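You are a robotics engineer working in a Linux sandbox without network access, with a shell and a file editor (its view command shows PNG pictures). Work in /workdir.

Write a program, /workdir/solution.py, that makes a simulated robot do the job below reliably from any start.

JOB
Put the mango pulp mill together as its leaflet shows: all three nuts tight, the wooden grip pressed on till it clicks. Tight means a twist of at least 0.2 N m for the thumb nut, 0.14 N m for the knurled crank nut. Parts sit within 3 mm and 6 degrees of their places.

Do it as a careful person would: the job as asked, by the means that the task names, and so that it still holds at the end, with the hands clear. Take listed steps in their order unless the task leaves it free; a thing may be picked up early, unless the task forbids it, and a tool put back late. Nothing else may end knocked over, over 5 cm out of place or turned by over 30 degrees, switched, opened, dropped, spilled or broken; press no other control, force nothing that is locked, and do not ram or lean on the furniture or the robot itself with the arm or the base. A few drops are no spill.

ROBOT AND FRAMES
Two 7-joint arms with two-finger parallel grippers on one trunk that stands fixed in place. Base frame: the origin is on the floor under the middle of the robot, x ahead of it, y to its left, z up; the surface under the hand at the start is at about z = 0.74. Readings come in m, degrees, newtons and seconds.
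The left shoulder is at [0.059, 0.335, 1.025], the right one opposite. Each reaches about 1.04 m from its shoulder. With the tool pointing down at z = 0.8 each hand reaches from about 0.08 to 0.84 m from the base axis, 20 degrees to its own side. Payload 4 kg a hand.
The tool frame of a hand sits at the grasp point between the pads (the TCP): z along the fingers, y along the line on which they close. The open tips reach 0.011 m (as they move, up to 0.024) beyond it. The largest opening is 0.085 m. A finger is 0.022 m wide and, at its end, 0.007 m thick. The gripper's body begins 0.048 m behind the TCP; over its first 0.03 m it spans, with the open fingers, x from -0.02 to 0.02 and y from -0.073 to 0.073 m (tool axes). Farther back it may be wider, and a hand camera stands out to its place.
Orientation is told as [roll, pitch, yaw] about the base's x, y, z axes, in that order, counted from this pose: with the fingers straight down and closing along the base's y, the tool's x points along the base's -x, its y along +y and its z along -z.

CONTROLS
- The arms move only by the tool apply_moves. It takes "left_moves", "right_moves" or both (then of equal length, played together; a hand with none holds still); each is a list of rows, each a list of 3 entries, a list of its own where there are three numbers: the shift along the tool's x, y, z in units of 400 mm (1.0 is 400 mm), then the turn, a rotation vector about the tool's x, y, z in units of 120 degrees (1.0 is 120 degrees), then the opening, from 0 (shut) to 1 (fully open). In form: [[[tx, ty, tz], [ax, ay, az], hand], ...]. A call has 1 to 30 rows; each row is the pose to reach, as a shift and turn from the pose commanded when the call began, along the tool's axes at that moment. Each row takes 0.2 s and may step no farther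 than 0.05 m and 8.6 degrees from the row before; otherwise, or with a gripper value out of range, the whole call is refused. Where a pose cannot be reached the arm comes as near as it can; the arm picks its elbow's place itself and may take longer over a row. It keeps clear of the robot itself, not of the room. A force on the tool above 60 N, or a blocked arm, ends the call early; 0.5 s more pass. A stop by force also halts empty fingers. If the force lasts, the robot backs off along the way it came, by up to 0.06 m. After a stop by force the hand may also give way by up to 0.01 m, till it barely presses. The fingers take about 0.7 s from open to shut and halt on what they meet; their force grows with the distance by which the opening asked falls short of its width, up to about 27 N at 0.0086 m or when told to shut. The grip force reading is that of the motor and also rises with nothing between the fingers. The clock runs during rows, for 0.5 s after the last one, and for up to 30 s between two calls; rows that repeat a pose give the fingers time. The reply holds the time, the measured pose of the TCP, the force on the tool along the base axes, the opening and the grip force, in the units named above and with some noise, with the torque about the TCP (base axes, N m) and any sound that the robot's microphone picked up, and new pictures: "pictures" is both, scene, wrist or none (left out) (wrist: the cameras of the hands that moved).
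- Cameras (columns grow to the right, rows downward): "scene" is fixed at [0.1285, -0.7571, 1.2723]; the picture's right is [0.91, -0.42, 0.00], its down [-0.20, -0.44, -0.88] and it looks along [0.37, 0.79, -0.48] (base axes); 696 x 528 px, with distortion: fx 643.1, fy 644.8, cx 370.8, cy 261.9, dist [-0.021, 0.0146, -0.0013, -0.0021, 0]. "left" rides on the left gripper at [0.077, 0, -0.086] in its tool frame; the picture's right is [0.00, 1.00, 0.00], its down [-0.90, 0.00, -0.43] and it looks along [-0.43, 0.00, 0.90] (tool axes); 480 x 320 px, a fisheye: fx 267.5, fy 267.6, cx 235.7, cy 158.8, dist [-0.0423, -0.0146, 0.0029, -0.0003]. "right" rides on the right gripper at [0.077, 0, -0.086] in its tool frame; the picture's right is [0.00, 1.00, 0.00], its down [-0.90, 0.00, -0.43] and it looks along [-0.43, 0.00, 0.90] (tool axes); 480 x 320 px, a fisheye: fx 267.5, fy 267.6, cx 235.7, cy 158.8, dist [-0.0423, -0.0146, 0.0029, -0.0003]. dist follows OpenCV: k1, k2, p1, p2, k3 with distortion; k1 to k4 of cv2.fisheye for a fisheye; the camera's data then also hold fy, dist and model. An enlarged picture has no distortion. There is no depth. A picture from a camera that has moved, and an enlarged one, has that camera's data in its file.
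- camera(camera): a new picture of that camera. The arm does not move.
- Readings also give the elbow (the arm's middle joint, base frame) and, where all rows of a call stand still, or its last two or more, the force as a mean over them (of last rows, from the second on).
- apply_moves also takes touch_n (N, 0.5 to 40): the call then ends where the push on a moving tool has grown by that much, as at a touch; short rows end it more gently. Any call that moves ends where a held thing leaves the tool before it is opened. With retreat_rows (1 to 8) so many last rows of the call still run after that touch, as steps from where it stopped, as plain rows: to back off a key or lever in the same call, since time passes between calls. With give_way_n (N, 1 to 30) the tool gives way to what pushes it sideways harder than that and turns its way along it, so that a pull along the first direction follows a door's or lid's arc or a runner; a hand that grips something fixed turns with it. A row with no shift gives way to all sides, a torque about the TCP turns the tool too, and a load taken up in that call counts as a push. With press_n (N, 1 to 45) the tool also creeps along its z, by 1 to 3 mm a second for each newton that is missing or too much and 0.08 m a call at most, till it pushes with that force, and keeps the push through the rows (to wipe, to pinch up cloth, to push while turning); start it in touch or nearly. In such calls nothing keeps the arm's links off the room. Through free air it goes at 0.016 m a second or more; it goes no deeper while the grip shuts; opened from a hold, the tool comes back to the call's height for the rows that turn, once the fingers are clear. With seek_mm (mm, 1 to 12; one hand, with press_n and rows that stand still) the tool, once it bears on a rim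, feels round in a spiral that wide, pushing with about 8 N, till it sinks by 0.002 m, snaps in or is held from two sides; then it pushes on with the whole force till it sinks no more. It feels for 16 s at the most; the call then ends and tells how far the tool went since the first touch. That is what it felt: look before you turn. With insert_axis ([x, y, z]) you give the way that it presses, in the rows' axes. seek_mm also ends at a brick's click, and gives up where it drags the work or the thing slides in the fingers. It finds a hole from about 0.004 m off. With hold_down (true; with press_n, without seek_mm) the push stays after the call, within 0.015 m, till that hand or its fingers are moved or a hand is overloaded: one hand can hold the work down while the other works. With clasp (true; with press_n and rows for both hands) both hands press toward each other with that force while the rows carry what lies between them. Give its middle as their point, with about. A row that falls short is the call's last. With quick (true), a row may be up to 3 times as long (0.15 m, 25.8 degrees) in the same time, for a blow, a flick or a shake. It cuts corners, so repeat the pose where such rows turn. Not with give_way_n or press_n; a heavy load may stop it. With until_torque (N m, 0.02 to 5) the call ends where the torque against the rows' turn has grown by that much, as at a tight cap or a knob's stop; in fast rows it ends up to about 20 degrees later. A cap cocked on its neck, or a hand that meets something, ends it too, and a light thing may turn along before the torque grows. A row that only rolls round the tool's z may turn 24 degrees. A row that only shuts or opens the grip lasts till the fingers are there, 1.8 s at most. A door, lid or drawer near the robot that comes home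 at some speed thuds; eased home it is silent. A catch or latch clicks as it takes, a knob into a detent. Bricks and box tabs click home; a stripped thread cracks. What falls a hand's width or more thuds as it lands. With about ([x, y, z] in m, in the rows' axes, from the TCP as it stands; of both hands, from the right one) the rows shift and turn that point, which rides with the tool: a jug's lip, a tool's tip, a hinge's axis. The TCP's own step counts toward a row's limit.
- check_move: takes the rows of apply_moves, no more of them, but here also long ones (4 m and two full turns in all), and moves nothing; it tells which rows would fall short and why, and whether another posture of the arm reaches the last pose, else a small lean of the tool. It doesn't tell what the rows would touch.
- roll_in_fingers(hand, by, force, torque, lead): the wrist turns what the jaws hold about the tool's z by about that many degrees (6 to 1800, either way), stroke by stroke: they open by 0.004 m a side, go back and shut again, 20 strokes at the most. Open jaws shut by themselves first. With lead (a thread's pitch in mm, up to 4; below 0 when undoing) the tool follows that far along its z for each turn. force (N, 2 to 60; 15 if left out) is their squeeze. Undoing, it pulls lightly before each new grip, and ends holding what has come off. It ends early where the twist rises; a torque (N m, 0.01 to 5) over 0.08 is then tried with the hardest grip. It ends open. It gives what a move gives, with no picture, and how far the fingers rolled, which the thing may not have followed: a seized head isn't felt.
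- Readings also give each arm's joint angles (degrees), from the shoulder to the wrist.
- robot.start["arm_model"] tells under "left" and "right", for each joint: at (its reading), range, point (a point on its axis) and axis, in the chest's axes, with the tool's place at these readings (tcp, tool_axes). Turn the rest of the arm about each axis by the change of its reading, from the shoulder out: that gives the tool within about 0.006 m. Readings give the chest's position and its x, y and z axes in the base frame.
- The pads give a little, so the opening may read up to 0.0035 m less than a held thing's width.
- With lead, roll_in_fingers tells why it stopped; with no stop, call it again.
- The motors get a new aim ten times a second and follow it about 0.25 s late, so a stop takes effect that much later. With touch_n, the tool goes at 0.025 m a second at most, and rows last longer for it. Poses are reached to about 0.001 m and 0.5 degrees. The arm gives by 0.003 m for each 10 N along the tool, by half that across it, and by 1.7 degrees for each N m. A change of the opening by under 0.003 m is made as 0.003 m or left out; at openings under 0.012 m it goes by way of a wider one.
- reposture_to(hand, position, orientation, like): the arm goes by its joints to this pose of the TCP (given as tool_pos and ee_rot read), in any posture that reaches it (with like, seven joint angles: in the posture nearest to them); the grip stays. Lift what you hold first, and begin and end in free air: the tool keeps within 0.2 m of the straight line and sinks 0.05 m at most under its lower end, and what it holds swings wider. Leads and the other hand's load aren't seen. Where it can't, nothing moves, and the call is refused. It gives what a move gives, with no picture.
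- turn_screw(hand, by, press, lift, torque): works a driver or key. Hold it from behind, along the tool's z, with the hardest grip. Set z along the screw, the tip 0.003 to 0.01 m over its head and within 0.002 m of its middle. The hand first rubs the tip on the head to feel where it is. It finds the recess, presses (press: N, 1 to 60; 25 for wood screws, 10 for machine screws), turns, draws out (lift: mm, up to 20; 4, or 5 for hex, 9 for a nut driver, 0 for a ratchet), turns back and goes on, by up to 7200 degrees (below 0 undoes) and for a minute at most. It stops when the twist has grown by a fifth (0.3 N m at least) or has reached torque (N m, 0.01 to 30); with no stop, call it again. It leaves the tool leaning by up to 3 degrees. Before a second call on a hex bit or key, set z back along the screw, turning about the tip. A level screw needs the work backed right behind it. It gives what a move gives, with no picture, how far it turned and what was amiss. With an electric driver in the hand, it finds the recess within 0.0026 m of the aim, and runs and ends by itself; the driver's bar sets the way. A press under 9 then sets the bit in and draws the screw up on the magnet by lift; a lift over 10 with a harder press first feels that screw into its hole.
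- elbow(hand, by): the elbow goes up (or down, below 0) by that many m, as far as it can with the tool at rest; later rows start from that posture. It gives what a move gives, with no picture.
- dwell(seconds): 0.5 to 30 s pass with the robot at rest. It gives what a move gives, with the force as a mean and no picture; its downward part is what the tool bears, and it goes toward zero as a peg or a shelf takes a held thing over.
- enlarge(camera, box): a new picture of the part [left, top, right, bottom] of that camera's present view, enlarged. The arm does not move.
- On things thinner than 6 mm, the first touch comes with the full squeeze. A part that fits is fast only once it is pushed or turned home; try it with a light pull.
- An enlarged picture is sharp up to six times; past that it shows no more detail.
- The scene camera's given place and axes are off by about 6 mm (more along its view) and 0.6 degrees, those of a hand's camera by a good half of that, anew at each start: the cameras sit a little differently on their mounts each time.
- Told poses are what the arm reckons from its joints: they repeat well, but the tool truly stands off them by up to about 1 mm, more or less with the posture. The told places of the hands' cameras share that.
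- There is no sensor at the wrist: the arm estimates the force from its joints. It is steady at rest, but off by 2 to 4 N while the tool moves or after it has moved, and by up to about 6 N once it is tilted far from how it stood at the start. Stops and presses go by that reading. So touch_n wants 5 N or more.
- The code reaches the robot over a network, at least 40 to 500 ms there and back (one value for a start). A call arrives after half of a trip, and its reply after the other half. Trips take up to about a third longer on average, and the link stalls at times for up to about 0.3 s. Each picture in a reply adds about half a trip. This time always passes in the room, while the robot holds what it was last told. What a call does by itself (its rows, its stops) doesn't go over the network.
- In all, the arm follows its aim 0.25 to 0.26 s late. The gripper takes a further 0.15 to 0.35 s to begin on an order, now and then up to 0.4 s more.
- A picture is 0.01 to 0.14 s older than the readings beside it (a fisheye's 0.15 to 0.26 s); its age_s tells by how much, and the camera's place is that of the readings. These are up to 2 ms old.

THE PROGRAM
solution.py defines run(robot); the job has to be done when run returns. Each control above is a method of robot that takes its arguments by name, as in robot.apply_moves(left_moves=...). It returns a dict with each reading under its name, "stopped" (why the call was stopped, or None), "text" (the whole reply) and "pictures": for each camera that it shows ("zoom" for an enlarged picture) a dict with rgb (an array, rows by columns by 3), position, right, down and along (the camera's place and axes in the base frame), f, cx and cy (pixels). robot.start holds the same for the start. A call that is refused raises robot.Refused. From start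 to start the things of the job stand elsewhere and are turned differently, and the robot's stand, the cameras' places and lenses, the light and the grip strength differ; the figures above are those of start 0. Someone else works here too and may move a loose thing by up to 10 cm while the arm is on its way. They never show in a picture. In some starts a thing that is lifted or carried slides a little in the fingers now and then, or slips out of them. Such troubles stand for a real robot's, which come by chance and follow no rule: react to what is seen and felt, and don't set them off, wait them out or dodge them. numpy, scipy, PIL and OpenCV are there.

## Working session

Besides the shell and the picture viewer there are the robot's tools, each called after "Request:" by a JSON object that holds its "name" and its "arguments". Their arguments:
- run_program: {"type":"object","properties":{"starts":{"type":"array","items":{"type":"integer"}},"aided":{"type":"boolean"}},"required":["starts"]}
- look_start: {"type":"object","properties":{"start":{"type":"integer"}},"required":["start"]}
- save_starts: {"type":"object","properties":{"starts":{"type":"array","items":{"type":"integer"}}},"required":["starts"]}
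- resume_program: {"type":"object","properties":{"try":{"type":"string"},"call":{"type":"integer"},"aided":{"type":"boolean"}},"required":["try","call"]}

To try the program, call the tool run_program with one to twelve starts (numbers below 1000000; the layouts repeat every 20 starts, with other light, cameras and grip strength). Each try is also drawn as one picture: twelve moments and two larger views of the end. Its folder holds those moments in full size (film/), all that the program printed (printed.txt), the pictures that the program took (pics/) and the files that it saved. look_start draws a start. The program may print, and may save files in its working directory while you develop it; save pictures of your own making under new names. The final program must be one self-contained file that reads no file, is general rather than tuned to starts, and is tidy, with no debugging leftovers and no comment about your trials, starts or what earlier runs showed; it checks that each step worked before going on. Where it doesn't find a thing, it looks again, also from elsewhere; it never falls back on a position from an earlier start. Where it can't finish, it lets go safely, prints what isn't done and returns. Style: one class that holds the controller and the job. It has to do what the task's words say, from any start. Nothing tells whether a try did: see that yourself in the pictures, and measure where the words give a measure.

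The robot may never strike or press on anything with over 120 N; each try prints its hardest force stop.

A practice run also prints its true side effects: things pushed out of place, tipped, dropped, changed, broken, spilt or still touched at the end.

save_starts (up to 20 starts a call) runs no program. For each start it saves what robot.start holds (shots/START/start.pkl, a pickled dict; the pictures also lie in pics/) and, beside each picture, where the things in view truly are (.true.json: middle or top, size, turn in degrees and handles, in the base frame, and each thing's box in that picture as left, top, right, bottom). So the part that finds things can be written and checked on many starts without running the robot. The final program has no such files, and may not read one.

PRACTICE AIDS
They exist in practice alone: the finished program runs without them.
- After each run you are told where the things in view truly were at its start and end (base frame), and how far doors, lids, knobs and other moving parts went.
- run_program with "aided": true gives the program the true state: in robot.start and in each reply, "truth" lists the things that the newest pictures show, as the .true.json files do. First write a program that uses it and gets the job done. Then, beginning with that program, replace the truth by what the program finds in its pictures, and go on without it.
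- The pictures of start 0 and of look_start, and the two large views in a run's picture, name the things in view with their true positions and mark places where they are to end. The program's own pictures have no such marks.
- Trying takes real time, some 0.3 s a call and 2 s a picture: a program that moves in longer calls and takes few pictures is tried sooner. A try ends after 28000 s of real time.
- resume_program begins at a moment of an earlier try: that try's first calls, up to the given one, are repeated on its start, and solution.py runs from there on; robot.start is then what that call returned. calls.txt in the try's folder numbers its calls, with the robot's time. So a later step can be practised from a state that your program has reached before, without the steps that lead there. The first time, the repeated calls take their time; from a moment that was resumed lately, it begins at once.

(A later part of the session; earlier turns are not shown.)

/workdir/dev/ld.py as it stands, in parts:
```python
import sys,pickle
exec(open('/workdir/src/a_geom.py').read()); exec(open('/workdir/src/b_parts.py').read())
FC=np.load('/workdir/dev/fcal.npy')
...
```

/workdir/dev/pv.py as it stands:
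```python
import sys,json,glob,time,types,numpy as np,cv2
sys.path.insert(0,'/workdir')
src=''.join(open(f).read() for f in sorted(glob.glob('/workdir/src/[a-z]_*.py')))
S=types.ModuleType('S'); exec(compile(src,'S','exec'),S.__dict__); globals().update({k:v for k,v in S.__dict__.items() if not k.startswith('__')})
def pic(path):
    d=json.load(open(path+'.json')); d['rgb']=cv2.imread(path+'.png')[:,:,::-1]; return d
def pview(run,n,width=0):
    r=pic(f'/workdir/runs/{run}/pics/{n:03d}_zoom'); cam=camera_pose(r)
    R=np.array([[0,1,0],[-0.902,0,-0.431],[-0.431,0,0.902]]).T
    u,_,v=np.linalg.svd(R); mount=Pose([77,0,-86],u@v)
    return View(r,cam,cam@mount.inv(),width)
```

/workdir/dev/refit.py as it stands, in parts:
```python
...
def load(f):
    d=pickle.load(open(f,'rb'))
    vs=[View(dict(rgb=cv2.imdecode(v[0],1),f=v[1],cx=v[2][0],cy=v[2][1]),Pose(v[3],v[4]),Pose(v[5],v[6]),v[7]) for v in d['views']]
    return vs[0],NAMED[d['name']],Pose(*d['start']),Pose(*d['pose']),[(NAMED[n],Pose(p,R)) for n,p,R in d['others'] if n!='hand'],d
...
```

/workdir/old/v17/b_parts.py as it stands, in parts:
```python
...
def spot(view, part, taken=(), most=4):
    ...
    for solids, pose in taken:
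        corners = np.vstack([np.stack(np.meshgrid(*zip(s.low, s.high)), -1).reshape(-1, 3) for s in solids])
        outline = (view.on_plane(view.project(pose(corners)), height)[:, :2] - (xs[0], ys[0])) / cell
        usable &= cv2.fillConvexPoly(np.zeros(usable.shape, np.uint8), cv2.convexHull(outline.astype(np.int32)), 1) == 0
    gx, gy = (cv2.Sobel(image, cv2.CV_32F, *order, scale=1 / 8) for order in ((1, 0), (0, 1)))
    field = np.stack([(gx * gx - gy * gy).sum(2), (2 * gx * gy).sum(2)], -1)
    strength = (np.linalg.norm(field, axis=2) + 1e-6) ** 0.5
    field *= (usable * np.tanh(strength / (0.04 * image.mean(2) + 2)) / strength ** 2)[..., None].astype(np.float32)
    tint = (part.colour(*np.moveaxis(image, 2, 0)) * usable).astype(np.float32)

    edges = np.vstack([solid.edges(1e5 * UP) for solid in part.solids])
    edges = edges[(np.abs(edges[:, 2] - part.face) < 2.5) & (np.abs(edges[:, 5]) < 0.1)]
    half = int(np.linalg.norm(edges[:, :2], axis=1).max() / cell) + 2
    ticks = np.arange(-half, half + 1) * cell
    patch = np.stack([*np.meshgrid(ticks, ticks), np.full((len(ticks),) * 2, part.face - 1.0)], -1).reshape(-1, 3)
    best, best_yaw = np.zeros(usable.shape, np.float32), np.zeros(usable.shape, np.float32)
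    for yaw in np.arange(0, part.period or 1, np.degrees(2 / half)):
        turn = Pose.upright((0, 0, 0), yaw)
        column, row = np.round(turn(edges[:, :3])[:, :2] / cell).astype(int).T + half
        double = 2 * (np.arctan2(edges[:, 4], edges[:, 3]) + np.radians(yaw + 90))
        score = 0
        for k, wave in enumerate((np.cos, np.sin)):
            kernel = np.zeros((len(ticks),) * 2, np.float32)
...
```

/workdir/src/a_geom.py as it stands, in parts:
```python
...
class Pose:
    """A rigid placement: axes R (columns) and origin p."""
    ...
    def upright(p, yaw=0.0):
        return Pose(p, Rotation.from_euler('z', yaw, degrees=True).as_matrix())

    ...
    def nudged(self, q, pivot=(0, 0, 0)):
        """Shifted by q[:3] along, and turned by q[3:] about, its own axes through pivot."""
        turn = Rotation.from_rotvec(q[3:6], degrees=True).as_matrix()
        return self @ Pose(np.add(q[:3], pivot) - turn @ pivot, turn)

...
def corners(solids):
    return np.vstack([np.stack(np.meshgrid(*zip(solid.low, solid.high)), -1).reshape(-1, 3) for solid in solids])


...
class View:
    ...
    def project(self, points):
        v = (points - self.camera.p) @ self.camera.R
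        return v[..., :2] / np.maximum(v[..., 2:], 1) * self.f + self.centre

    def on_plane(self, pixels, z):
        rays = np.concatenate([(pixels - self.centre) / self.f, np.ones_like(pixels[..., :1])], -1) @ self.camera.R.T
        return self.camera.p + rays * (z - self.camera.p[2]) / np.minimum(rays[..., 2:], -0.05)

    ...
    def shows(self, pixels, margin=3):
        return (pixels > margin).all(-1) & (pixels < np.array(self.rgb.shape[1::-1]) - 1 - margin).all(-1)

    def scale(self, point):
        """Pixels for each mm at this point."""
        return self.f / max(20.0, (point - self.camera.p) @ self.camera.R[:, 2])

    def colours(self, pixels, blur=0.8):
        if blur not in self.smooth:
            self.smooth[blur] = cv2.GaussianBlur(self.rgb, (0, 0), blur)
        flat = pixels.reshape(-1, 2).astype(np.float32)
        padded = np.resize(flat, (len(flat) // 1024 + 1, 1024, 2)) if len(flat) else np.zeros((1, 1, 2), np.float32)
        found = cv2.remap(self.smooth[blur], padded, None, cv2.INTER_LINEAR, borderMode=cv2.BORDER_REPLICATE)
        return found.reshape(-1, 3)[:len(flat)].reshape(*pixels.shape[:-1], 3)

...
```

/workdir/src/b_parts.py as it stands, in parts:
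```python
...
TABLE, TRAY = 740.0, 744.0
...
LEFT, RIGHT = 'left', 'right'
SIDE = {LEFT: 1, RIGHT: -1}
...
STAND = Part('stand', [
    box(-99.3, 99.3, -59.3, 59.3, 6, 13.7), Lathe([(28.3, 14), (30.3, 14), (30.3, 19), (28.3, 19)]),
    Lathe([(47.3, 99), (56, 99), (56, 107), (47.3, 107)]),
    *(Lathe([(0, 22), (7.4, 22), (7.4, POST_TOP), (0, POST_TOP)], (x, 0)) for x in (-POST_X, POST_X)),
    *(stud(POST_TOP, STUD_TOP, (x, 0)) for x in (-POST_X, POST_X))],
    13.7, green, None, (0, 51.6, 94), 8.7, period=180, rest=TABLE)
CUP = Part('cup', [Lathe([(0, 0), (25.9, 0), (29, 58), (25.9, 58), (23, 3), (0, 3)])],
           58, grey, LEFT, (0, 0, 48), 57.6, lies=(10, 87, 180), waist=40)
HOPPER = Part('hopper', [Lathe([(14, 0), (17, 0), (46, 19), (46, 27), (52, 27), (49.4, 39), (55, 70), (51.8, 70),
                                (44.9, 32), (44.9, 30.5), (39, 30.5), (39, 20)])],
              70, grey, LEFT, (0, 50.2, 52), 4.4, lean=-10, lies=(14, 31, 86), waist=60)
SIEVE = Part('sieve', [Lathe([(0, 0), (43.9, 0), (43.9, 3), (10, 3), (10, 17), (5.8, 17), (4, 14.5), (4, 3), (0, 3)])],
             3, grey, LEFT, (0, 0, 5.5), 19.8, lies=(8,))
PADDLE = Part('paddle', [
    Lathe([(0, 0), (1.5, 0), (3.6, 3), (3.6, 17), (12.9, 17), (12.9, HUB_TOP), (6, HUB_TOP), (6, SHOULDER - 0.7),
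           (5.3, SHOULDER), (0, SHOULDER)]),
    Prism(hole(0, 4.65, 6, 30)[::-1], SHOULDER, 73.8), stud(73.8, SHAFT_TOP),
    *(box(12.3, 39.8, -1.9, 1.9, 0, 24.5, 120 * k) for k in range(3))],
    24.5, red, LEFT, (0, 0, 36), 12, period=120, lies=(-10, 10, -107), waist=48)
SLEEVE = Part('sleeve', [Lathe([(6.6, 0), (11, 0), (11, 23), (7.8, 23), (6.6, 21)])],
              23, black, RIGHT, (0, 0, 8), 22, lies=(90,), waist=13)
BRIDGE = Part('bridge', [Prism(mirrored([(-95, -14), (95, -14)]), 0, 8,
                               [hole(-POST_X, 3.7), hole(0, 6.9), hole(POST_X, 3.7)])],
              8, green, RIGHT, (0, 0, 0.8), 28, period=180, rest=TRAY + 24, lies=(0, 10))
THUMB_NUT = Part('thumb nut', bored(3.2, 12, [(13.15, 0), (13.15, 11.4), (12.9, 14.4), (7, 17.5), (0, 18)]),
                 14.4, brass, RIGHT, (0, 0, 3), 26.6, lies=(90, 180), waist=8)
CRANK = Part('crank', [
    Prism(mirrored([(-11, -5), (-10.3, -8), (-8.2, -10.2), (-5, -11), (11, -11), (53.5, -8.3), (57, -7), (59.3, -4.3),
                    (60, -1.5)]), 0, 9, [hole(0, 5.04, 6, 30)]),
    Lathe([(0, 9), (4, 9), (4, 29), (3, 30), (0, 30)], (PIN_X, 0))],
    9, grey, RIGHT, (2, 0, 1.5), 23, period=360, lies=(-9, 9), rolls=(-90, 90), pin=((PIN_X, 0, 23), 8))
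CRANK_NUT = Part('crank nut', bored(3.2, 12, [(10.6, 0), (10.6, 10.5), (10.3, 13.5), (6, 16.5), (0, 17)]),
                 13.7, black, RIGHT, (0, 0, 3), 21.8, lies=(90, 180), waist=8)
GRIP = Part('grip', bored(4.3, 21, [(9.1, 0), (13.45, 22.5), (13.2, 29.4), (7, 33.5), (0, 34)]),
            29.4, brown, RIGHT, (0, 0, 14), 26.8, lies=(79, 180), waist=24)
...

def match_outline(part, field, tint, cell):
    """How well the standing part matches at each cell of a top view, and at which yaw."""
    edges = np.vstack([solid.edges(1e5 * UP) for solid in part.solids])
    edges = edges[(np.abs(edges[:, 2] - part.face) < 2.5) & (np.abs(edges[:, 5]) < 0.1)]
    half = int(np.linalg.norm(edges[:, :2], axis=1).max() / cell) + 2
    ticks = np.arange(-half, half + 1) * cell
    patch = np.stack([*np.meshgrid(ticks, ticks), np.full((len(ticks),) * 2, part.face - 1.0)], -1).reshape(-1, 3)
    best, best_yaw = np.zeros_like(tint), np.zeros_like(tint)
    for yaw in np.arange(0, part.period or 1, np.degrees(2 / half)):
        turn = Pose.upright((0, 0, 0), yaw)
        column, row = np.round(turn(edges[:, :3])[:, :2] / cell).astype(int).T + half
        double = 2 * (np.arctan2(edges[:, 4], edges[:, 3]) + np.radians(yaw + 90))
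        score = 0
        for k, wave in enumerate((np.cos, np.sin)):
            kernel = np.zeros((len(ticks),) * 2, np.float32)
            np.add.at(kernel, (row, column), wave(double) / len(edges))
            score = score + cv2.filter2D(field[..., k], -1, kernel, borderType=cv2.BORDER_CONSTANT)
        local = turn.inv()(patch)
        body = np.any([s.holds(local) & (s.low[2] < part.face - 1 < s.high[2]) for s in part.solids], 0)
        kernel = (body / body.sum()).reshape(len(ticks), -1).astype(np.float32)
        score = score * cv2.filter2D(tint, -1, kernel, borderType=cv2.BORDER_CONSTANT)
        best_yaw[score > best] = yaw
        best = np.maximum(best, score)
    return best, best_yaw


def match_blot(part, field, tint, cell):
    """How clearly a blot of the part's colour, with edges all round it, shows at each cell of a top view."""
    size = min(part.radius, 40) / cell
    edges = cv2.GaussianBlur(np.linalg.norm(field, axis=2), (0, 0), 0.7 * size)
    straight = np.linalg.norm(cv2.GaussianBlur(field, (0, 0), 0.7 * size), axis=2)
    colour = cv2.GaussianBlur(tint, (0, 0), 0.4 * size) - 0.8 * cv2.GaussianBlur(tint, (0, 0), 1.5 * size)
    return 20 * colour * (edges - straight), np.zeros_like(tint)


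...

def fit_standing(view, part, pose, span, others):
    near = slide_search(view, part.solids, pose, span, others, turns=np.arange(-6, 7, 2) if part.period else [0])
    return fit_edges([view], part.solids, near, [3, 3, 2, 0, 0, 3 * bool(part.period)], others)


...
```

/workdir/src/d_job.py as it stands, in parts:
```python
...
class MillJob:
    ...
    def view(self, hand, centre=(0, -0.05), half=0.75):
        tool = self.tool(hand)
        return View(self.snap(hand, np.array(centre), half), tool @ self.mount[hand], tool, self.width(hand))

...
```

View /workdir/v/a.png

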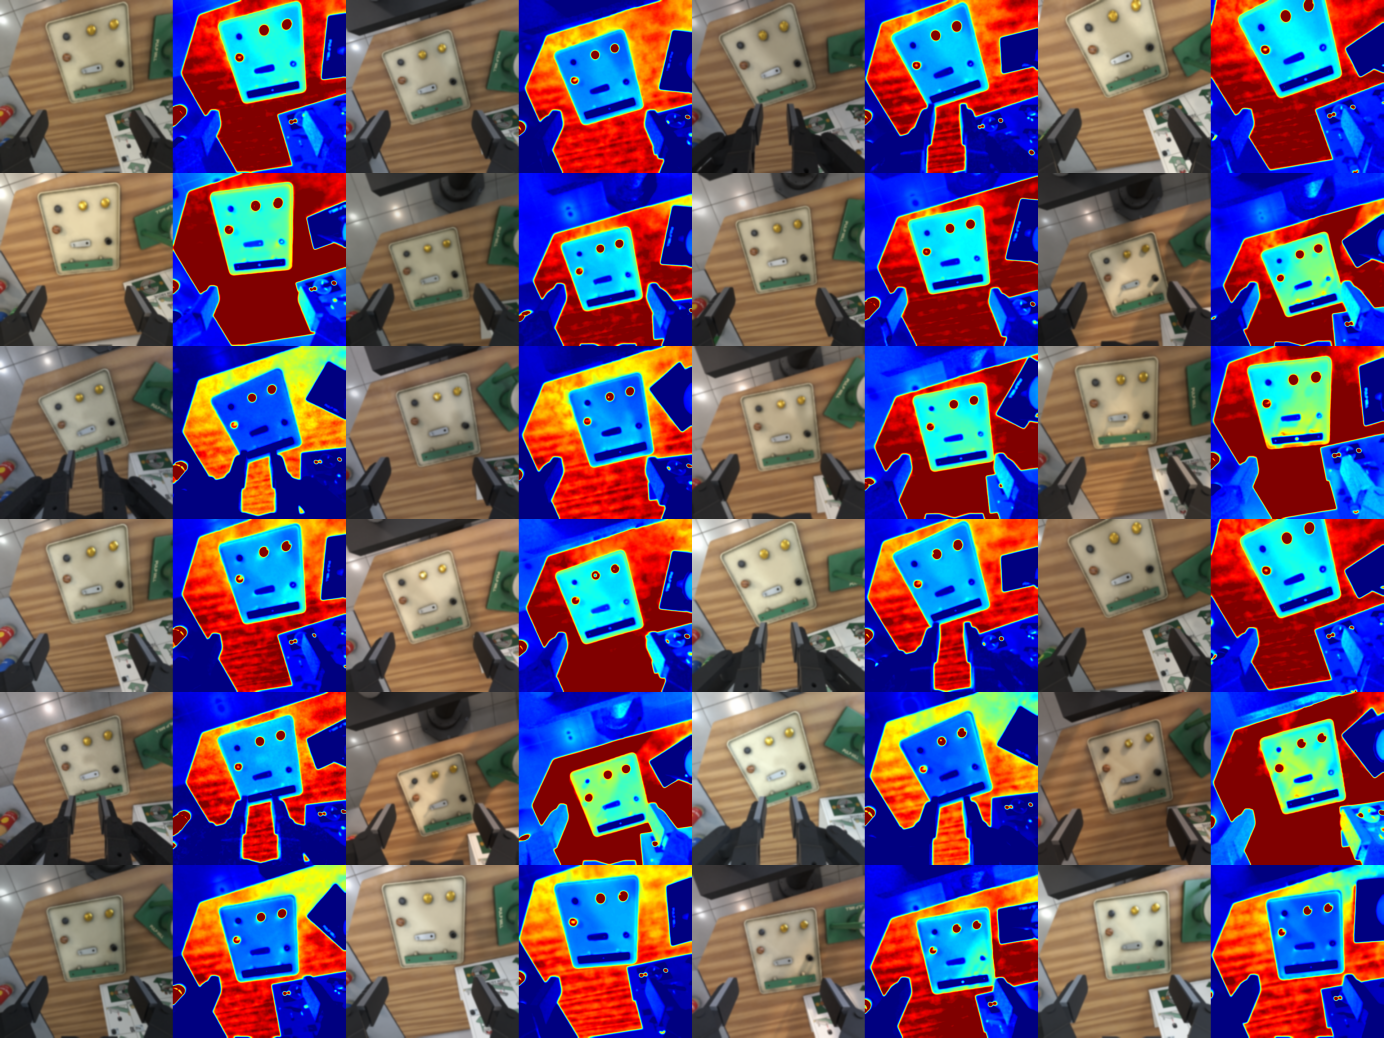

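```bash
cd /workdir; python3 - <<'E'
p='src/b_parts.py'
s=open(p).read()
def rep(old,new):
    global s
    assert s.count(old)==1,(s.count(old),old)
    s=s.replace(old,new)
rep("def match_outline(part, field, tint, cell):","def match_outline(part, image, field, tint, cell):")
a=s.index("def match_blot"); b=s.index("def fit_standing")
s=s[:a]+'''def match_blot(part, image, field, tint, cell):
    """How clearly a blot of the part's colour, unlike the ground and with edges all round, shows at each cell."""
    size = min(part.radius, 40) / cell
    ground = cv2.medianBlur(image.astype(np.uint8), 2 * int(min(2.5 * part.radius, 110) / cell) + 1)
    change = np.log((image + 8) / (ground + 8.0))
    shade = change.mean(2)
    odd = np.clip(np.linalg.norm(change - shade[..., None], axis=2) / 0.1 + np.abs(shade) / 0.6 - 0.4, 0, 1)
    edges = cv2.GaussianBlur(np.linalg.norm(field, axis=2), (0, 0), 0.7 * size)
    straight = np.linalg.norm(cv2.GaussianBlur(field, (0, 0), 0.7 * size), axis=2)
    return 20 * cv2.GaussianBlur(tint * odd, (0, 0), 0.4 * size) * (edges - straight), np.zeros_like(tint)


def spot(view, part, taken=(), match=match_outline, doubtful=None):
    """The likeliest places of part on the table in a wide view, best first.

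    taken lists bodies to pass over. At places for which doubtful is true, bare wood has to show all round.
    """
    cell, height = max(1.5, part.radius / 30), part.rest + part.face
    rows, columns = view.rgb.shape[:2]
    frame = view.on_plane(np.array([(0, 0), (0, rows), (columns, 0), (columns, rows)]), height)
    xs, ys = (np.arange(max(frame[:, k].min(), low), min(frame[:, k].max(), high), cell)
              for k, (low, high) in enumerate(((150, 900), (-650, 650))))
    grid = np.stack([*np.meshgrid(xs, ys), np.full((len(ys), len(xs)), height)], -1)
    pixels = view.project(grid)
    image = view.colours(pixels, max(0.5, round(0.4 * cell * view.scale(view.on_plane(view.centre, TABLE)), 1)))
    usable = view.shows(pixels)
    for solids, pose in [*taken, *(([solid], view.tool) for solid in view.gripper[0])]:
        outline = (view.on_plane(view.project(pose(corners(solids))), height)[:, :2] - (xs[0], ys[0])) / cell
        usable &= cv2.fillConvexPoly(np.zeros(usable.shape, np.uint8), cv2.convexHull(outline.astype(np.int32)), 1) == 0
    gx, gy = (cv2.Sobel(image, cv2.CV_32F, *order, scale=1 / 8) for order in ((1, 0), (0, 1)))
    field = np.stack([(gx * gx - gy * gy).sum(2), (2 * gx * gy).sum(2)], -1)
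    strength = (np.linalg.norm(field, axis=2) + 1e-6) ** 0.5
    field *= (usable * np.tanh(strength / (0.04 * image.mean(2) + 2)) / strength ** 2)[..., None].astype(np.float32)
    score, yaws = match(part, image, field, (part.colour(*np.moveaxis(image, 2, 0)) * usable).astype(np.float32), cell)
    if doubtful:
        wood = (image[..., 0] > 1.45 * image[..., 2]).astype(np.float32)
        score[doubtful(grid) & (cv2.GaussianBlur(wood, (0, 0), 45 / cell) < 0.45)] = 0
    places, least = [], max(0.1, 0.4 * score.max())
    while len(places) < 4 and score.max() > least:
        row, column = np.unravel_index(score.argmax(), score.shape)
        places.append(Pose.upright((xs[column], ys[row], part.rest), yaws[row, column]))
        cv2.circle(score, (int(column), int(row)), int(max(18, 0.8 * part.radius) / cell), 0, -1)
    return places


'''+s[b:]
open(p,'w').write(s)
E
grep -n "GaussianBlur(tint" src/b_parts.py
cat > /tmp/t3.py <<'E'
exec(open('/workdir/dev/pv.py').read())
import os,multiprocessing as mp
NM={CUP:'pulp cup',HOPPER:'mill hopper',SIEVE:'sieve disc',PADDLE:'mill paddle',SLEEVE:'shaft sleeve',BRIDGE:'mill bridge',THUMB_NUT:'thumb nut',CRANK:'mill crank',CRANK_NUT:'knurled crank nut',GRIP:'crank grip'}
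def truth(i):
    T={}
    for f in glob.glob(f'/workdir/shots/{i%20}/pics/*.true.json'):
        d=json.load(open(f)); d=d if isinstance(d,list) else d.get('things',d)
        for t in d: T[(t['name'],round(t['centre'][1],2))]=t
    return list(T.values())
def one(a):
    run,hand=a; i=int(run.split('start')[1]); T=truth(i)
    st=[t for t in T if 'stand' in t['name']][0]; st=Pose.upright([*np.array(st['centre'][:2])*1000,740],st['yaw'])
    for f in sorted(glob.glob(run+'/pics/*_zoom.json')):
        d=json.load(open(f)); n=int(os.path.basename(f)[:3])
        if d['f']<340 and d['position'][2]>1.1 and SIDE[hand]*(d['position'][1]*1000-st.p[1])>200: break
    else: return ''
    v=pview(os.path.basename(run),n,85)
    parts=[(p,Pose.upright([*np.array(t['centre'][:2])*1000,p.rest],t['yaw'])) for p in NM for t in T if t['name']==NM[p] and p.hand==hand]
    parts=[(p,q.nudged([-24.5,0,0,0,0,0]) if p is CRANK else q) for p,q in parts]
    dbt=lambda P:P[...,0]-st.p[0]>110+0.4*np.abs(P[...,1]-st.p[1])
    out=f'{i:3d} {n:3d}'
    for p,q in parts:
        for m in (match_outline,match_blot):
            tk=[(STAND.solids,st)]+([(o.solids,r) for o,r in parts if r is not q] if m is match_blot else [])
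            g=spot(v,p,tk,m,dbt); c=q([24.5,0,0]) if p is CRANK and m is match_blot else q.p
            ds=[np.linalg.norm((x.p-c)[:2]) for x in g]
            k=[j for j,x in enumerate(ds) if x<(14 if m is match_outline else 30)]
            out+=(f' | {p.name[:7]} ' if m is match_outline else ' b')+(f'{k[0]}({ds[k[0]]:.0f})' if k else '-----')+f'/{len(g)}'
    return out
runs=sorted(glob.glob('/workdir/runs/031_*'))+sorted(glob.glob('/workdir/runs/028_*'))
with mp.Pool(os.cpu_count()) as P:
    for o in P.map(one,[(r,h) for h in (RIGHT,LEFT) for r in runs]): print(o)
st=Pose.upright((509,-82,740),-82); dbt=lambda P:P[...,0]-st.p[0]>110+0.4*np.abs(P[...,1]-st.p[1])
for n in (272,282,284,296,305,310):
    v=pview('031_start64',n)
    for m in (match_outline,match_blot):
        print(n,m.__name__,[p.p[:2].round().tolist() for p in spot(v,CRANK,[(STAND.solids,st),(GRIP.solids,Pose((434,-445,744))),(CRANK_NUT.solids,Pose((376,-422,744)))],m,dbt)])
E
nproc; time python3 /tmp/t3.py
```

```text
180:    return 20 * cv2.GaussianBlur(tint * odd, (0, 0), 0.4 * size) * (edges - straight), np.zeros_like(tint)
2
 60 125 | sleeve 0(4)/2 b0(5)/1 | bridge 0(5)/1 b3(9)/4 | thumb n 1(5)/2 b0(3)/1 | thumb n 0(4)/2 b0(3)/1 | crank 0(4)/4 b-----/4 | crank n 0(5)/2 b0(0)/1 | grip 0(5)/4 b1(2)/4
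 61 127 | sleeve 0(4)/2 b0(7)/1 | bridge 0(2)/1 b2(6)/3 | thumb n 1(6)/2 b0(3)/1 | thumb n 0(4)/2 b0(4)/1 | crank 0(3)/4 b-----/4 | crank n 1(4)/3 b0(5)/1 | grip 0(3)/4 b0(8)/4
 62 156 | sleeve 0(5)/3 b0(7)/4 | bridge 0(6)/1 b-----/4 | thumb n 0(6)/2 b0(6)/1 | thumb n 1(6)/2 b0(5)/1 | crank 0(6)/4 b-----/4 | crank n 1(6)/4 b0(3)/4 | grip 0(6)/4 b0(3)/4
 63 140 | sleeve 0(11)/2 b0(9)/1 | bridge 0(8)/1 b-----/4 | thumb n 1(12)/2 b0(8)/1 | thumb n 0(12)/2 b0(11)/1 | crank 0(11)/4 b-----/4 | crank n 1(10)/2 b0(12)/2 | grip 0(10)/4 b0(11)/4
 64 129 | sleeve 0(3)/2 b0(4)/1 | bridge 0(4)/1 b-----/2 | thumb n 0(4)/2 b0(5)/1 | thumb n 1(3)/2 b0(3)/1 | crank 0(4)/4 b-----/4 | crank n 1(4)/2 b0(7)/1 | grip 0(1)/4 b0(3)/2
 65 156 | sleeve 0(3)/4 b0(4)/3 | bridge 0(2)/1 b-----/2 | thumb n 1(3)/2 b0(4)/1 | thumb n 0(3)/2 b0(2)/1 | crank 0(2)/4 b-----/4 | crank n 0(3)/4 b0(7)/2 | grip 0(4)/4 b0(4)/4
 66 143 | sleeve 0(6)/4 b0(7)/1 | bridge 0(8)/1 b2(5)/3 | thumb n 0(5)/2 b0(5)/1 | thumb n 1(5)/2 b0(5)/1 | crank 0(6)/4 b-----/4 | crank n 0(5)/4 b0(3)/1 | grip 0(5)/4 b0(2)/4
 68 130 | sleeve 1(5)/4 b0(5)/2 | bridge 0(6)/1 b-----/2 | thumb n 1(5)/2 b0(5)/1 | thumb n 0(5)/2 b0(3)/1 | crank 0(5)/4 b-----/4 | crank n 0(4)/4 b0(3)/2 | grip 0(6)/4 b0(12)/4
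 69 187 | sleeve 0(4)/4 b0(5)/4 | bridge 0(4)/1 b1(8)/4 | thumb n 0(2)/2 b0(4)/1 | thumb n 1(2)/2 b0(5)/1 | crank 0(4)/4 b-----/4 | crank n 0(4)/4 b0(4)/4 | grip 0(3)/4 b1(3)/4
 70 127 | sleeve 0(2)/3 b0(3)/1 | bridge 0(1)/1 b-----/2 | thumb n 0(2)/2 b0(2)/1 | thumb n 1(3)/2 b0(1)/1 | crank 0(3)/4 b-----/4 | crank n 0(3)/3 b0(6)/1 | grip 0(2)/4 b0(7)/4
 71 130 | sleeve 0(6)/4 b0(7)/4 | bridge 0(6)/1 b2(8)/3 | thumb n 0(7)/2 b0(4)/1 | thumb n 1(7)/2 b0(7)/1 | crank 0(6)/4 b-----/4 | crank n 0(4)/4 b0(8)/4 | grip 0(6)/4 b0(8)/4
 77 125 | sleeve 0(5)/2 b0(6)/1 | bridge 0(5)/1 b-----/3 | thumb n 0(7)/2 b0(6)/1 | thumb n 1(5)/2 b0(5)/1 | crank 0(5)/4 b-----/4 | crank n 0(5)/2 b0(5)/1 | grip 0(6)/4 b0(7)/4
 40 168 | sleeve 0(4)/2 b0(6)/1 | bridge 0(6)/1 b3(6)/4 | thumb n 1(4)/2 b0(6)/1 | thumb n 0(3)/2 b0(5)/1 | crank 0(5)/4 b-----/4 | crank n 0(5)/2 b0(7)/1 | grip 0(6)/4 b1(5)/4
 41 129 | sleeve 0(1)/2 b0(3)/1 | bridge 0(3)/1 b2(3)/3 | thumb n 0(0)/2 b0(4)/1 | thumb n 1(2)/2 b0(8)/2 | crank 0(3)/4 b-----/4 | crank n 0(3)/3 b0(5)/2 | grip 0(2)/4 b0(3)/4
 42 176 | sleeve 0(3)/4 b0(3)/4 | bridge 0(2)/1 b3(2)/4 | thumb n 1(2)/2 b0(1)/1 | thumb n 0(3)/2 b0(2)/1 | crank 0(1)/4 b-----/4 | crank n 1(2)/4 b0(8)/4 | grip 0(2)/4 b0(4)/4
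 43 142 | sleeve 0(3)/2 b0(8)/1 | bridge 0(4)/1 b3(4)/4 | thumb n 1(5)/2 b0(6)/1 | thumb n 0(6)/2 b0(2)/1 | crank 0(4)/4 b-----/4 | crank n 1(4)/2 b0(7)/1 | grip 0(5)/4 b0(5)/4
 47 154 | sleeve 0(4)/4 b0(5)/4 | bridge 0(4)/1 b-----/2 | thumb n 0(3)/2 b0(1)/1 | thumb n 1(2)/2 b0(2)/1 | crank 0(4)/4 b-----/4 | crank n 0(4)/4 b0(7)/4 | grip 0(4)/4 b0(7)/4
 48 128 | sleeve 0(1)/4 b0(3)/2 | bridge 0(2)/1 b-----/2 | thumb n 0(0)/2 b0(2)/1 | thumb n 1(2)/2 b0(2)/1 | crank 0(2)/4 b-----/4 | crank n 0(3)/4 b0(2)/3 | grip 0(4)/4 b0(10)/4
 49 155 | sleeve 0(4)/4 b0(3)/4 | bridge 0(4)/1 b1(5)/4 | thumb n 0(6)/2 b0(4)/1 | thumb n 1(6)/2 b0(5)/1 | crank 0(6)/4 b-----/4 | crank n 1(4)/4 b2(9)/4 | grip 0(6)/3 b1(9)/4
 50 135 | sleeve 0(3)/2 b0(2)/1 | bridge 0(4)/1 b2(5)/3 | thumb n 0(0)/2 b0(3)/1 | thumb n 1(1)/2 b0(4)/1 | crank 0(3)/4 b-----/4 | crank n 1(2)/3 b0(4)/1 | grip 0(3)/4 b0(7)/4
 56 138 | sleeve 0(2)/2 b0(7)/3 | bridge 0(3)/1 b3(3)/4 | thumb n 0(2)/2 b0(2)/1 | thumb n 1(3)/2 b0(1)/1 | crank 0(3)/4 b-----/4 | crank n 0(3)/2 b0(4)/3 | grip 0(3)/3 b0(0)/4
 57 259 | sleeve 0(2)/2 b0(8)/1 | bridge 0(4)/1 b-----/4 | thumb n 0(5)/2 b0(3)/1 | thumb n 1(6)/2 b0(4)/1 | crank 0(3)/4 b-----/4 | crank n 1(5)/2 b0(7)/1 | grip 0(6)/4 b0(8)/4
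 58 170 | sleeve 0(2)/4 b0(3)/4 | bridge 0(2)/1 b-----/2 | thumb n 1(2)/2 b0(3)/1 | thumb n 0(2)/2 b0(2)/1 | crank 0(2)/4 b-----/4 | crank n 1(2)/4 b0(3)/4 | grip 0(1)/4 b0(2)/4
 59 133 | sleeve 0(5)/3 b0(5)/1 | bridge 0(3)/1 b-----/2 | thumb n 1(6)/2 b0(2)/1 | thumb n 0(6)/2 b0(1)/1 | crank 0(5)/4 b-----/4 | crank n 1(5)/3 b0(2)/1 | grip 0(4)/4 b0(1)/4
 60  14 | cup 0(3)/4 b0(9)/4 | hopper 0(5)/1 b0(25)/4 | sieve 0(3)/3 b0(2)/4 | paddle 0(7)/1 b0(5)/1
 61  13 | cup 0(4)/4 b0(12)/4 | hopper 0(6)/4 b0(17)/4 | sieve 0(5)/4 b0(14)/4 | paddle -----/1 b0(11)/1
 62  41 | cup 0(3)/4 b0(16)/4 | hopper 0(5)/2 b0(20)/4 | sieve 0(4)/4 b0(18)/4 | paddle 0(10)/1 b0(9)/1
 63  15 | cup 0(2)/4 b1(12)/4 | hopper 0(4)/3 b0(17)/4 | sieve 0(1)/4 b0(14)/4 | paddle 0(10)/1 b0(10)/1
 64  19 | cup 0(4)/4 b0(13)/4 | hopper 0(3)/1 b0(8)/4 | sieve 0(4)/3 b0(13)/4 | paddle 0(10)/1 b0(6)/1
 65  19 | cup 0(2)/4 b0(21)/4 | hopper 0(1)/2 b0(12)/4 | sieve 0(2)/4 b0(5)/4 | paddle 0(8)/1 b0(3)/1
 66  15 | cup 0(2)/4 b0(19)/4 | hopper 0(1)/4 b0(12)/4 | sieve 0(2)/4 b0(7)/4 | paddle 0(11)/1 b0(6)/2
 68  15 | cup 0(5)/4 b0(22)/4 | hopper 0(4)/1 b0(14)/4 | sieve 0(6)/4 b0(7)/4 | paddle 0(13)/1 b0(7)/1
 69  41 | cup 0(4)/4 b0(14)/4 | hopper 0(2)/4 b0(20)/4 | sieve 0(2)/4 b0(9)/4 | paddle 0(5)/1 b0(3)/2
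 70  14 | cup 0(3)/4 b0(13)/4 | hopper 0(4)/4 b0(13)/4 | sieve 0(3)/4 b0(11)/4 | paddle 0(14)/1 b0(11)/1
 71  15 | cup 0(3)/4 b0(15)/4 | hopper 0(3)/1 b0(24)/4 | sieve 0(5)/3 b0(3)/4 | paddle 0(7)/1 b0(3)/2
 77  15 | cup 0(5)/4 b0(11)/4 | hopper 0(2)/1 b0(14)/4 | sieve 0(3)/3 b0(5)/4 | paddle 0(7)/1 b0(5)/1
 40  17 | cup 0(2)/4 b0(11)/4 | hopper 0(8)/4 b0(15)/4 | sieve 0(4)/4 b0(10)/4 | paddle 0(13)/1 b0(7)/1
 41  17 | cup 0(6)/4 b0(12)/4 | hopper 0(8)/3 b0(24)/4 | sieve 0(5)/4 b0(10)/4 | paddle 0(4)/1 b0(4)/1
 42  43 | cup 0(5)/4 b0(10)/4 | hopper 0(5)/3 b0(23)/4 | sieve 0(6)/3 b0(2)/4 | paddle 0(7)/1 b0(1)/1
 43  18 | cup 0(3)/4 b1(12)/4 | hopper 0(1)/2 b0(18)/4 | sieve 0(3)/4 b0(6)/4 | paddle 0(9)/1 b0(8)/1
 47  44 | cup 0(2)/4 b0(20)/4 | hopper 0(3)/4 b0(19)/4 | sieve 0(3)/4 b0(7)/4 | paddle 0(10)/1 b0(7)/2
 48  17 | cup 0(4)/4 b0(25)/4 | hopper 0(6)/1 b0(26)/4 | sieve 0(4)/3 b0(13)/4 | paddle 0(11)/1 b0(8)/1
 49  42 | cup 0(1)/4 b0(14)/4 | hopper 0(5)/4 b0(19)/4 | sieve 0(1)/4 b0(7)/4 | paddle 0(10)/1 b0(7)/1
 50  17 | cup 0(2)/4 b0(13)/4 | hopper 0(5)/3 b0(20)/4 | sieve 0(3)/3 b0(10)/4 | paddle 0(10)/1 b0(9)/1
 56  17 | cup 0(3)/4 b0(13)/4 | hopper 0(3)/4 b0(17)/4 | sieve 0(2)/4 b0(3)/4 | paddle 0(8)/1 b0(2)/1
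 57  17 | cup 0(4)/4 b0(11)/4 | hopper 0(2)/4 b0(19)/4 | sieve 0(2)/4 b0(6)/4 | paddle 0(8)/1 b0(5)/1
 58  17 | cup 0(3)/4 b0(19)/4 | hopper 0(3)/2 b0(9)/4 | sieve 0(4)/3 b0(9)/4 | paddle 0(8)/1 b0(7)/3
 59  16 | cup 0(3)/4 b0(8)/4 | hopper 0(5)/3 b0(23)/4 | sieve 0(5)/4 b0(8)/4 | paddle -----/1 b0(13)/1
272 match_outline [[292.0, -524.0], [290.0, -476.0], [728.0, -234.0], [510.0, -346.0]]
272 match_blot [[736.0, -234.0], [586.0, -484.0], [716.0, -180.0], [784.0, -244.0]]
282 match_outline [[732.0, -234.0], [512.0, -350.0], [498.0, -396.0], [704.0, -98.0]]
282 match_blot [[738.0, -234.0], [586.0, -480.0], [608.0, -312.0], [786.0, -246.0]]
284 match_outline [[248.0, -560.0], [248.0, -54.0], [260.0, -124.0], [222.0, -416.0]]
284 match_blot [[228.0, -376.0], [226.0, -324.0], [240.0, -424.0], [268.0, -300.0]]
296 match_outline [[731.0, -232.0], [787.0, -244.0], [517.0, -342.0], [295.0, -616.0]]
296 match_blot [[735.0, -236.0], [783.0, -244.0], [359.0, -456.0], [613.0, -304.0]]
305 match_outline [[292.0, -308.0], [290.0, -358.0], [624.0, 4.0], [290.0, -408.0]]
305 match_blot [[586.0, -482.0], [610.0, -310.0], [592.0, -434.0], [386.0, -248.0]]
310 match_outline [[291.0, -512.0], [291.0, -462.0], [733.0, -232.0], [291.0, -412.0]]
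310 match_blot [[737.0, -232.0], [585.0, -482.0], [717.0, -182.0], [609.0, -314.0]]
real	2m21.903s
user	3m46.570s
sys	0m4.780s
```

```bash
cd /workdir; python3 - <<'E'
p='src/b_parts.py'
s=open(p).read()
def rep(old,new):
    global s
    assert s.count(old)==1,(s.count(old),old)
    s=s.replace(old,new)
rep("def match_outline(part, image, field, tint, cell):",'''def oddness(image, window):
    """How far each cell of a top view differs from the ground about it, from 0 to 1."""
    change = np.log((image + 8) / (cv2.medianBlur(image.astype(np.uint8), 2 * int(window) + 1) + np.float32(8)))
    shade = change.mean(2)
    return np.clip(np.linalg.norm(change - shade[..., None], axis=2) / 0.1 + np.abs(shade) / 0.6 - 0.4, 0, 1)


def match_outline(part, field, tint, odd, cell):''')
rep("score * cv2.filter2D(tint, -1","score * cv2.filter2D(tint * (0.3 + 0.7 * odd), -1")
a=s.index("def match_blot"); b=s.index("    edges = cv2.GaussianBlur(np.linalg.norm(field")
s=s[:a]+'''def match_blot(part, field, tint, odd, cell):
    """How clearly a blot of the part's colour, with edges all round it, shows at each cell of a top view."""
    size = min(part.radius, 40) / cell
'''+s[b:]
rep('''    score, yaws = match(part, image, field, (part.colour(*np.moveaxis(image, 2, 0)) * usable).astype(np.float32), cell)
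    if doubtful:
        wood = (image[..., 0] > 1.45 * image[..., 2]).astype(np.float32)
        score[doubtful(grid) & (cv2.GaussianBlur(wood, (0, 0), 45 / cell) < 0.45)] = 0
''','''    tint = (part.colour(*np.moveaxis(image, 2, 0)) * usable).astype(np.float32)
    score, yaws = match(part, field, tint, oddness(image, min(2.5 * part.radius, 160) / cell), cell)
    if doubtful:
        from_wood = cv2.distanceTransform(np.uint8(image[..., 0] < 1.45 * image[..., 2]), cv2.DIST_L2, 3) * cell
        from_bulk = cv2.distanceTransform(np.uint8(from_wood < 24), cv2.DIST_L2, 3) * cell
        score[doubtful(grid) & (from_bulk < 45)] = 0
''')
rep("taken lists bodies to pass over. At places for which doubtful is true, bare wood has to show all round.",
    "taken lists bodies to pass over. Places for which doubtful is true count only if they lie on bare wood.")
open(p,'w').write(s)
E
cat >> /tmp/t3.py <<'E'
E
sed -i 's/for m in (match_outline,match_blot):\n            tk/XX/' /tmp/t3.py
python3 - <<'E'
s=open('/tmp/t3.py').read()
s=s.replace("""        for m in (match_outline,match_blot):
            tk""","""        for m in (match_outline,):
            tk""").replace("14 if m","18 if m")
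open('/tmp/t3.py','w').write(s)
E
time python3 /tmp/t3.py
```

```text
 60 125 | sleeve 0(4)/2 | bridge 0(5)/1 | thumb n 1(5)/2 | thumb n 0(4)/2 | crank 0(4)/4 | crank n 0(5)/2 | grip 0(5)/4
 61 127 | sleeve 0(4)/2 | bridge 0(2)/1 | thumb n 1(6)/2 | thumb n 0(4)/2 | crank 0(3)/4 | crank n 1(4)/2 | grip 0(3)/3
 62 156 | sleeve 0(5)/2 | bridge 0(6)/1 | thumb n 0(6)/2 | thumb n 1(6)/2 | crank 0(6)/4 | crank n 1(6)/4 | grip 0(6)/3
 63 140 | sleeve 0(11)/2 | bridge 0(8)/1 | thumb n 1(12)/2 | thumb n 0(12)/2 | crank 0(11)/4 | crank n 1(10)/2 | grip 0(10)/3
 64 129 | sleeve 0(3)/2 | bridge 0(4)/1 | thumb n 0(4)/2 | thumb n 1(3)/2 | crank 0(4)/2 | crank n 1(4)/2 | grip 0(1)/3
 65 156 | sleeve 0(3)/3 | bridge 0(2)/1 | thumb n 1(3)/2 | thumb n 0(3)/2 | crank 0(2)/4 | crank n 0(3)/3 | grip 0(4)/3
 66 143 | sleeve 0(6)/2 | bridge 0(8)/1 | thumb n 0(5)/2 | thumb n 1(5)/2 | crank 0(6)/4 | crank n 0(5)/2 | grip 0(5)/3
 68 130 | sleeve 1(5)/2 | bridge 0(6)/1 | thumb n 1(5)/2 | thumb n 0(5)/2 | crank 0(5)/4 | crank n 0(4)/2 | grip 0(6)/4
 69 187 | sleeve 0(4)/4 | bridge 0(4)/1 | thumb n 0(2)/2 | thumb n 1(2)/2 | crank 0(4)/4 | crank n 0(4)/4 | grip 0(3)/4
 70 127 | sleeve 0(2)/2 | bridge 0(1)/1 | thumb n 0(2)/2 | thumb n 1(3)/2 | crank 0(3)/4 | crank n 0(3)/2 | grip 0(2)/3
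 71 130 | sleeve 0(6)/2 | bridge 0(6)/1 | thumb n 0(7)/2 | thumb n 1(7)/2 | crank 0(6)/4 | crank n 0(4)/2 | grip 0(6)/3
 77 125 | sleeve 0(5)/2 | bridge 0(5)/1 | thumb n 0(7)/2 | thumb n 1(5)/2 | crank 0(5)/4 | crank n 0(5)/2 | grip 0(6)/3
 40 168 | sleeve 0(4)/2 | bridge 0(6)/1 | thumb n 1(4)/2 | thumb n 0(3)/2 | crank 0(5)/4 | crank n 0(5)/2 | grip 0(6)/3
 41 129 | sleeve 0(1)/2 | bridge 0(3)/1 | thumb n 0(0)/2 | thumb n 1(2)/2 | crank 0(3)/4 | crank n 0(3)/2 | grip 0(2)/3
 42 176 | sleeve 0(3)/4 | bridge 0(2)/1 | thumb n 1(2)/2 | thumb n 0(3)/2 | crank 0(1)/4 | crank n 1(2)/4 | grip 0(2)/3
 43 142 | sleeve 0(3)/2 | bridge 0(4)/1 | thumb n 1(5)/2 | thumb n 0(6)/2 | crank 0(4)/4 | crank n 1(4)/2 | grip 0(5)/3
 47 154 | sleeve 0(3)/4 | bridge 0(4)/1 | thumb n 0(3)/2 | thumb n 1(2)/2 | crank 0(4)/4 | crank n 0(4)/4 | grip 0(4)/3
 48 128 | sleeve 0(1)/2 | bridge 0(2)/1 | thumb n 0(0)/2 | thumb n 1(2)/2 | crank 0(2)/4 | crank n 0(3)/2 | grip 0(4)/3
 49 155 | sleeve 0(4)/4 | bridge 0(4)/1 | thumb n 0(6)/2 | thumb n 1(6)/2 | crank 0(6)/4 | crank n 1(4)/4 | grip 0(6)/2
 50 135 | sleeve 0(3)/2 | bridge 0(4)/1 | thumb n 0(0)/2 | thumb n 1(1)/2 | crank 0(3)/3 | crank n 1(2)/3 | grip 0(3)/3
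 56 138 | sleeve 0(2)/2 | bridge 0(3)/1 | thumb n 0(2)/2 | thumb n 1(3)/2 | crank 0(3)/4 | crank n 0(3)/2 | grip 0(3)/3
 57 259 | sleeve 0(2)/2 | bridge 0(4)/1 | thumb n 0(5)/2 | thumb n 1(6)/2 | crank 0(3)/4 | crank n 1(5)/2 | grip 0(6)/3
 58 170 | sleeve 0(2)/2 | bridge 0(2)/1 | thumb n 1(2)/2 | thumb n 0(2)/2 | crank 0(2)/4 | crank n 1(2)/2 | grip 0(1)/3
 59 133 | sleeve 0(5)/2 | bridge 0(3)/1 | thumb n 1(6)/2 | thumb n 0(6)/2 | crank 0(5)/4 | crank n 1(5)/3 | grip 0(4)/4
 60  14 | cup 0(3)/3 | hopper 0(5)/1 | sieve 0(3)/3 | paddle 0(7)/1
 61  13 | cup 0(4)/2 | hopper 0(6)/3 | sieve 0(5)/4 | paddle 0(14)/1
 62  41 | cup 0(2)/2 | hopper 0(5)/1 | sieve 0(4)/4 | paddle 0(10)/1
 63  15 | cup 0(1)/4 | hopper 0(4)/1 | sieve 0(2)/4 | paddle 0(10)/1
 64  19 | cup 0(4)/3 | hopper 0(3)/1 | sieve 0(4)/3 | paddle 0(10)/1
 65  19 | cup 0(2)/3 | hopper 0(1)/1 | sieve 0(2)/4 | paddle 0(8)/1
 66  15 | cup 0(2)/2 | hopper 0(1)/1 | sieve 0(2)/4 | paddle 0(11)/1
 68  15 | cup 0(5)/2 | hopper 0(4)/1 | sieve 0(6)/4 | paddle 0(13)/1
 69  41 | cup 0(4)/3 | hopper 0(2)/2 | sieve 0(2)/4 | paddle 0(5)/1
 70  14 | cup 0(3)/1 | hopper 0(4)/2 | sieve 0(3)/4 | paddle 0(14)/1
 71  15 | cup 0(3)/4 | hopper 0(3)/1 | sieve 0(5)/3 | paddle 0(7)/1
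 77  15 | cup 0(5)/2 | hopper 0(2)/1 | sieve 0(3)/3 | paddle 0(7)/1
 40  17 | cup 0(2)/1 | hopper 0(8)/2 | sieve 0(4)/4 | paddle 0(13)/1
 41  17 | cup 0(6)/2 | hopper 0(8)/1 | sieve 0(5)/4 | paddle 0(4)/1
 42  43 | cup 0(5)/4 | hopper 0(5)/1 | sieve 0(6)/3 | paddle 0(7)/1
 43  18 | cup 0(3)/4 | hopper 0(1)/1 | sieve 0(3)/3 | paddle 0(9)/1
 47  44 | cup 0(2)/3 | hopper 0(3)/2 | sieve 0(3)/4 | paddle 0(10)/1
 48  17 | cup 0(4)/3 | hopper 0(6)/1 | sieve 0(1)/3 | paddle 0(11)/1
 49  42 | cup 0(1)/2 | hopper 0(5)/1 | sieve 0(1)/4 | paddle 0(10)/1
 50  17 | cup 0(2)/2 | hopper 0(5)/1 | sieve 0(3)/3 | paddle 0(10)/1
 56  17 | cup 0(3)/1 | hopper 0(3)/1 | sieve 0(2)/4 | paddle 0(8)/1
 57  17 | cup 0(4)/2 | hopper 0(2)/2 | sieve 0(2)/4 | paddle 0(8)/1
 58  17 | cup 0(3)/4 | hopper 0(3)/1 | sieve 0(4)/3 | paddle 0(8)/1
 59  16 | cup 0(3)/3 | hopper 0(5)/2 | sieve 0(5)/4 | paddle 0(14)/1
272 match_outline [[510.0, -346.0], [492.0, -392.0], [556.0, -434.0], [604.0, -436.0]]
272 match_blot [[592.0, -424.0], [586.0, -482.0], [606.0, -320.0], [592.0, -366.0]]
282 match_outline [[732.0, -234.0], [512.0, -350.0], [498.0, -396.0], [712.0, -154.0]]
282 match_blot [[738.0, -234.0], [740.0, -166.0], [588.0, -424.0], [606.0, -316.0]]
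284 match_outline [[248.0, -54.0], [244.0, -102.0], [282.0, -244.0], [250.0, -282.0]]
284 match_blot [[236.0, -416.0], [252.0, -114.0], [276.0, -386.0], [230.0, -368.0]]
296 match_outline [[517.0, -342.0], [495.0, -392.0], [371.0, -618.0], [349.0, -452.0]]
296 match_blot [[359.0, -456.0], [613.0, -306.0], [591.0, -420.0], [587.0, -490.0]]
305 match_outline [[624.0, 4.0], [634.0, -44.0], [516.0, -350.0], [494.0, -396.0]]
305 match_blot [[588.0, -420.0], [606.0, -316.0], [586.0, -482.0], [592.0, -362.0]]
310 match_outline [[515.0, -348.0], [493.0, -392.0], [291.0, -512.0], [555.0, -434.0]]
310 match_blot [[589.0, -426.0], [585.0, -480.0], [607.0, -318.0], [387.0, -268.0]]
real	2m1.838s
user	3m16.561s
sys	0m2.415s
```

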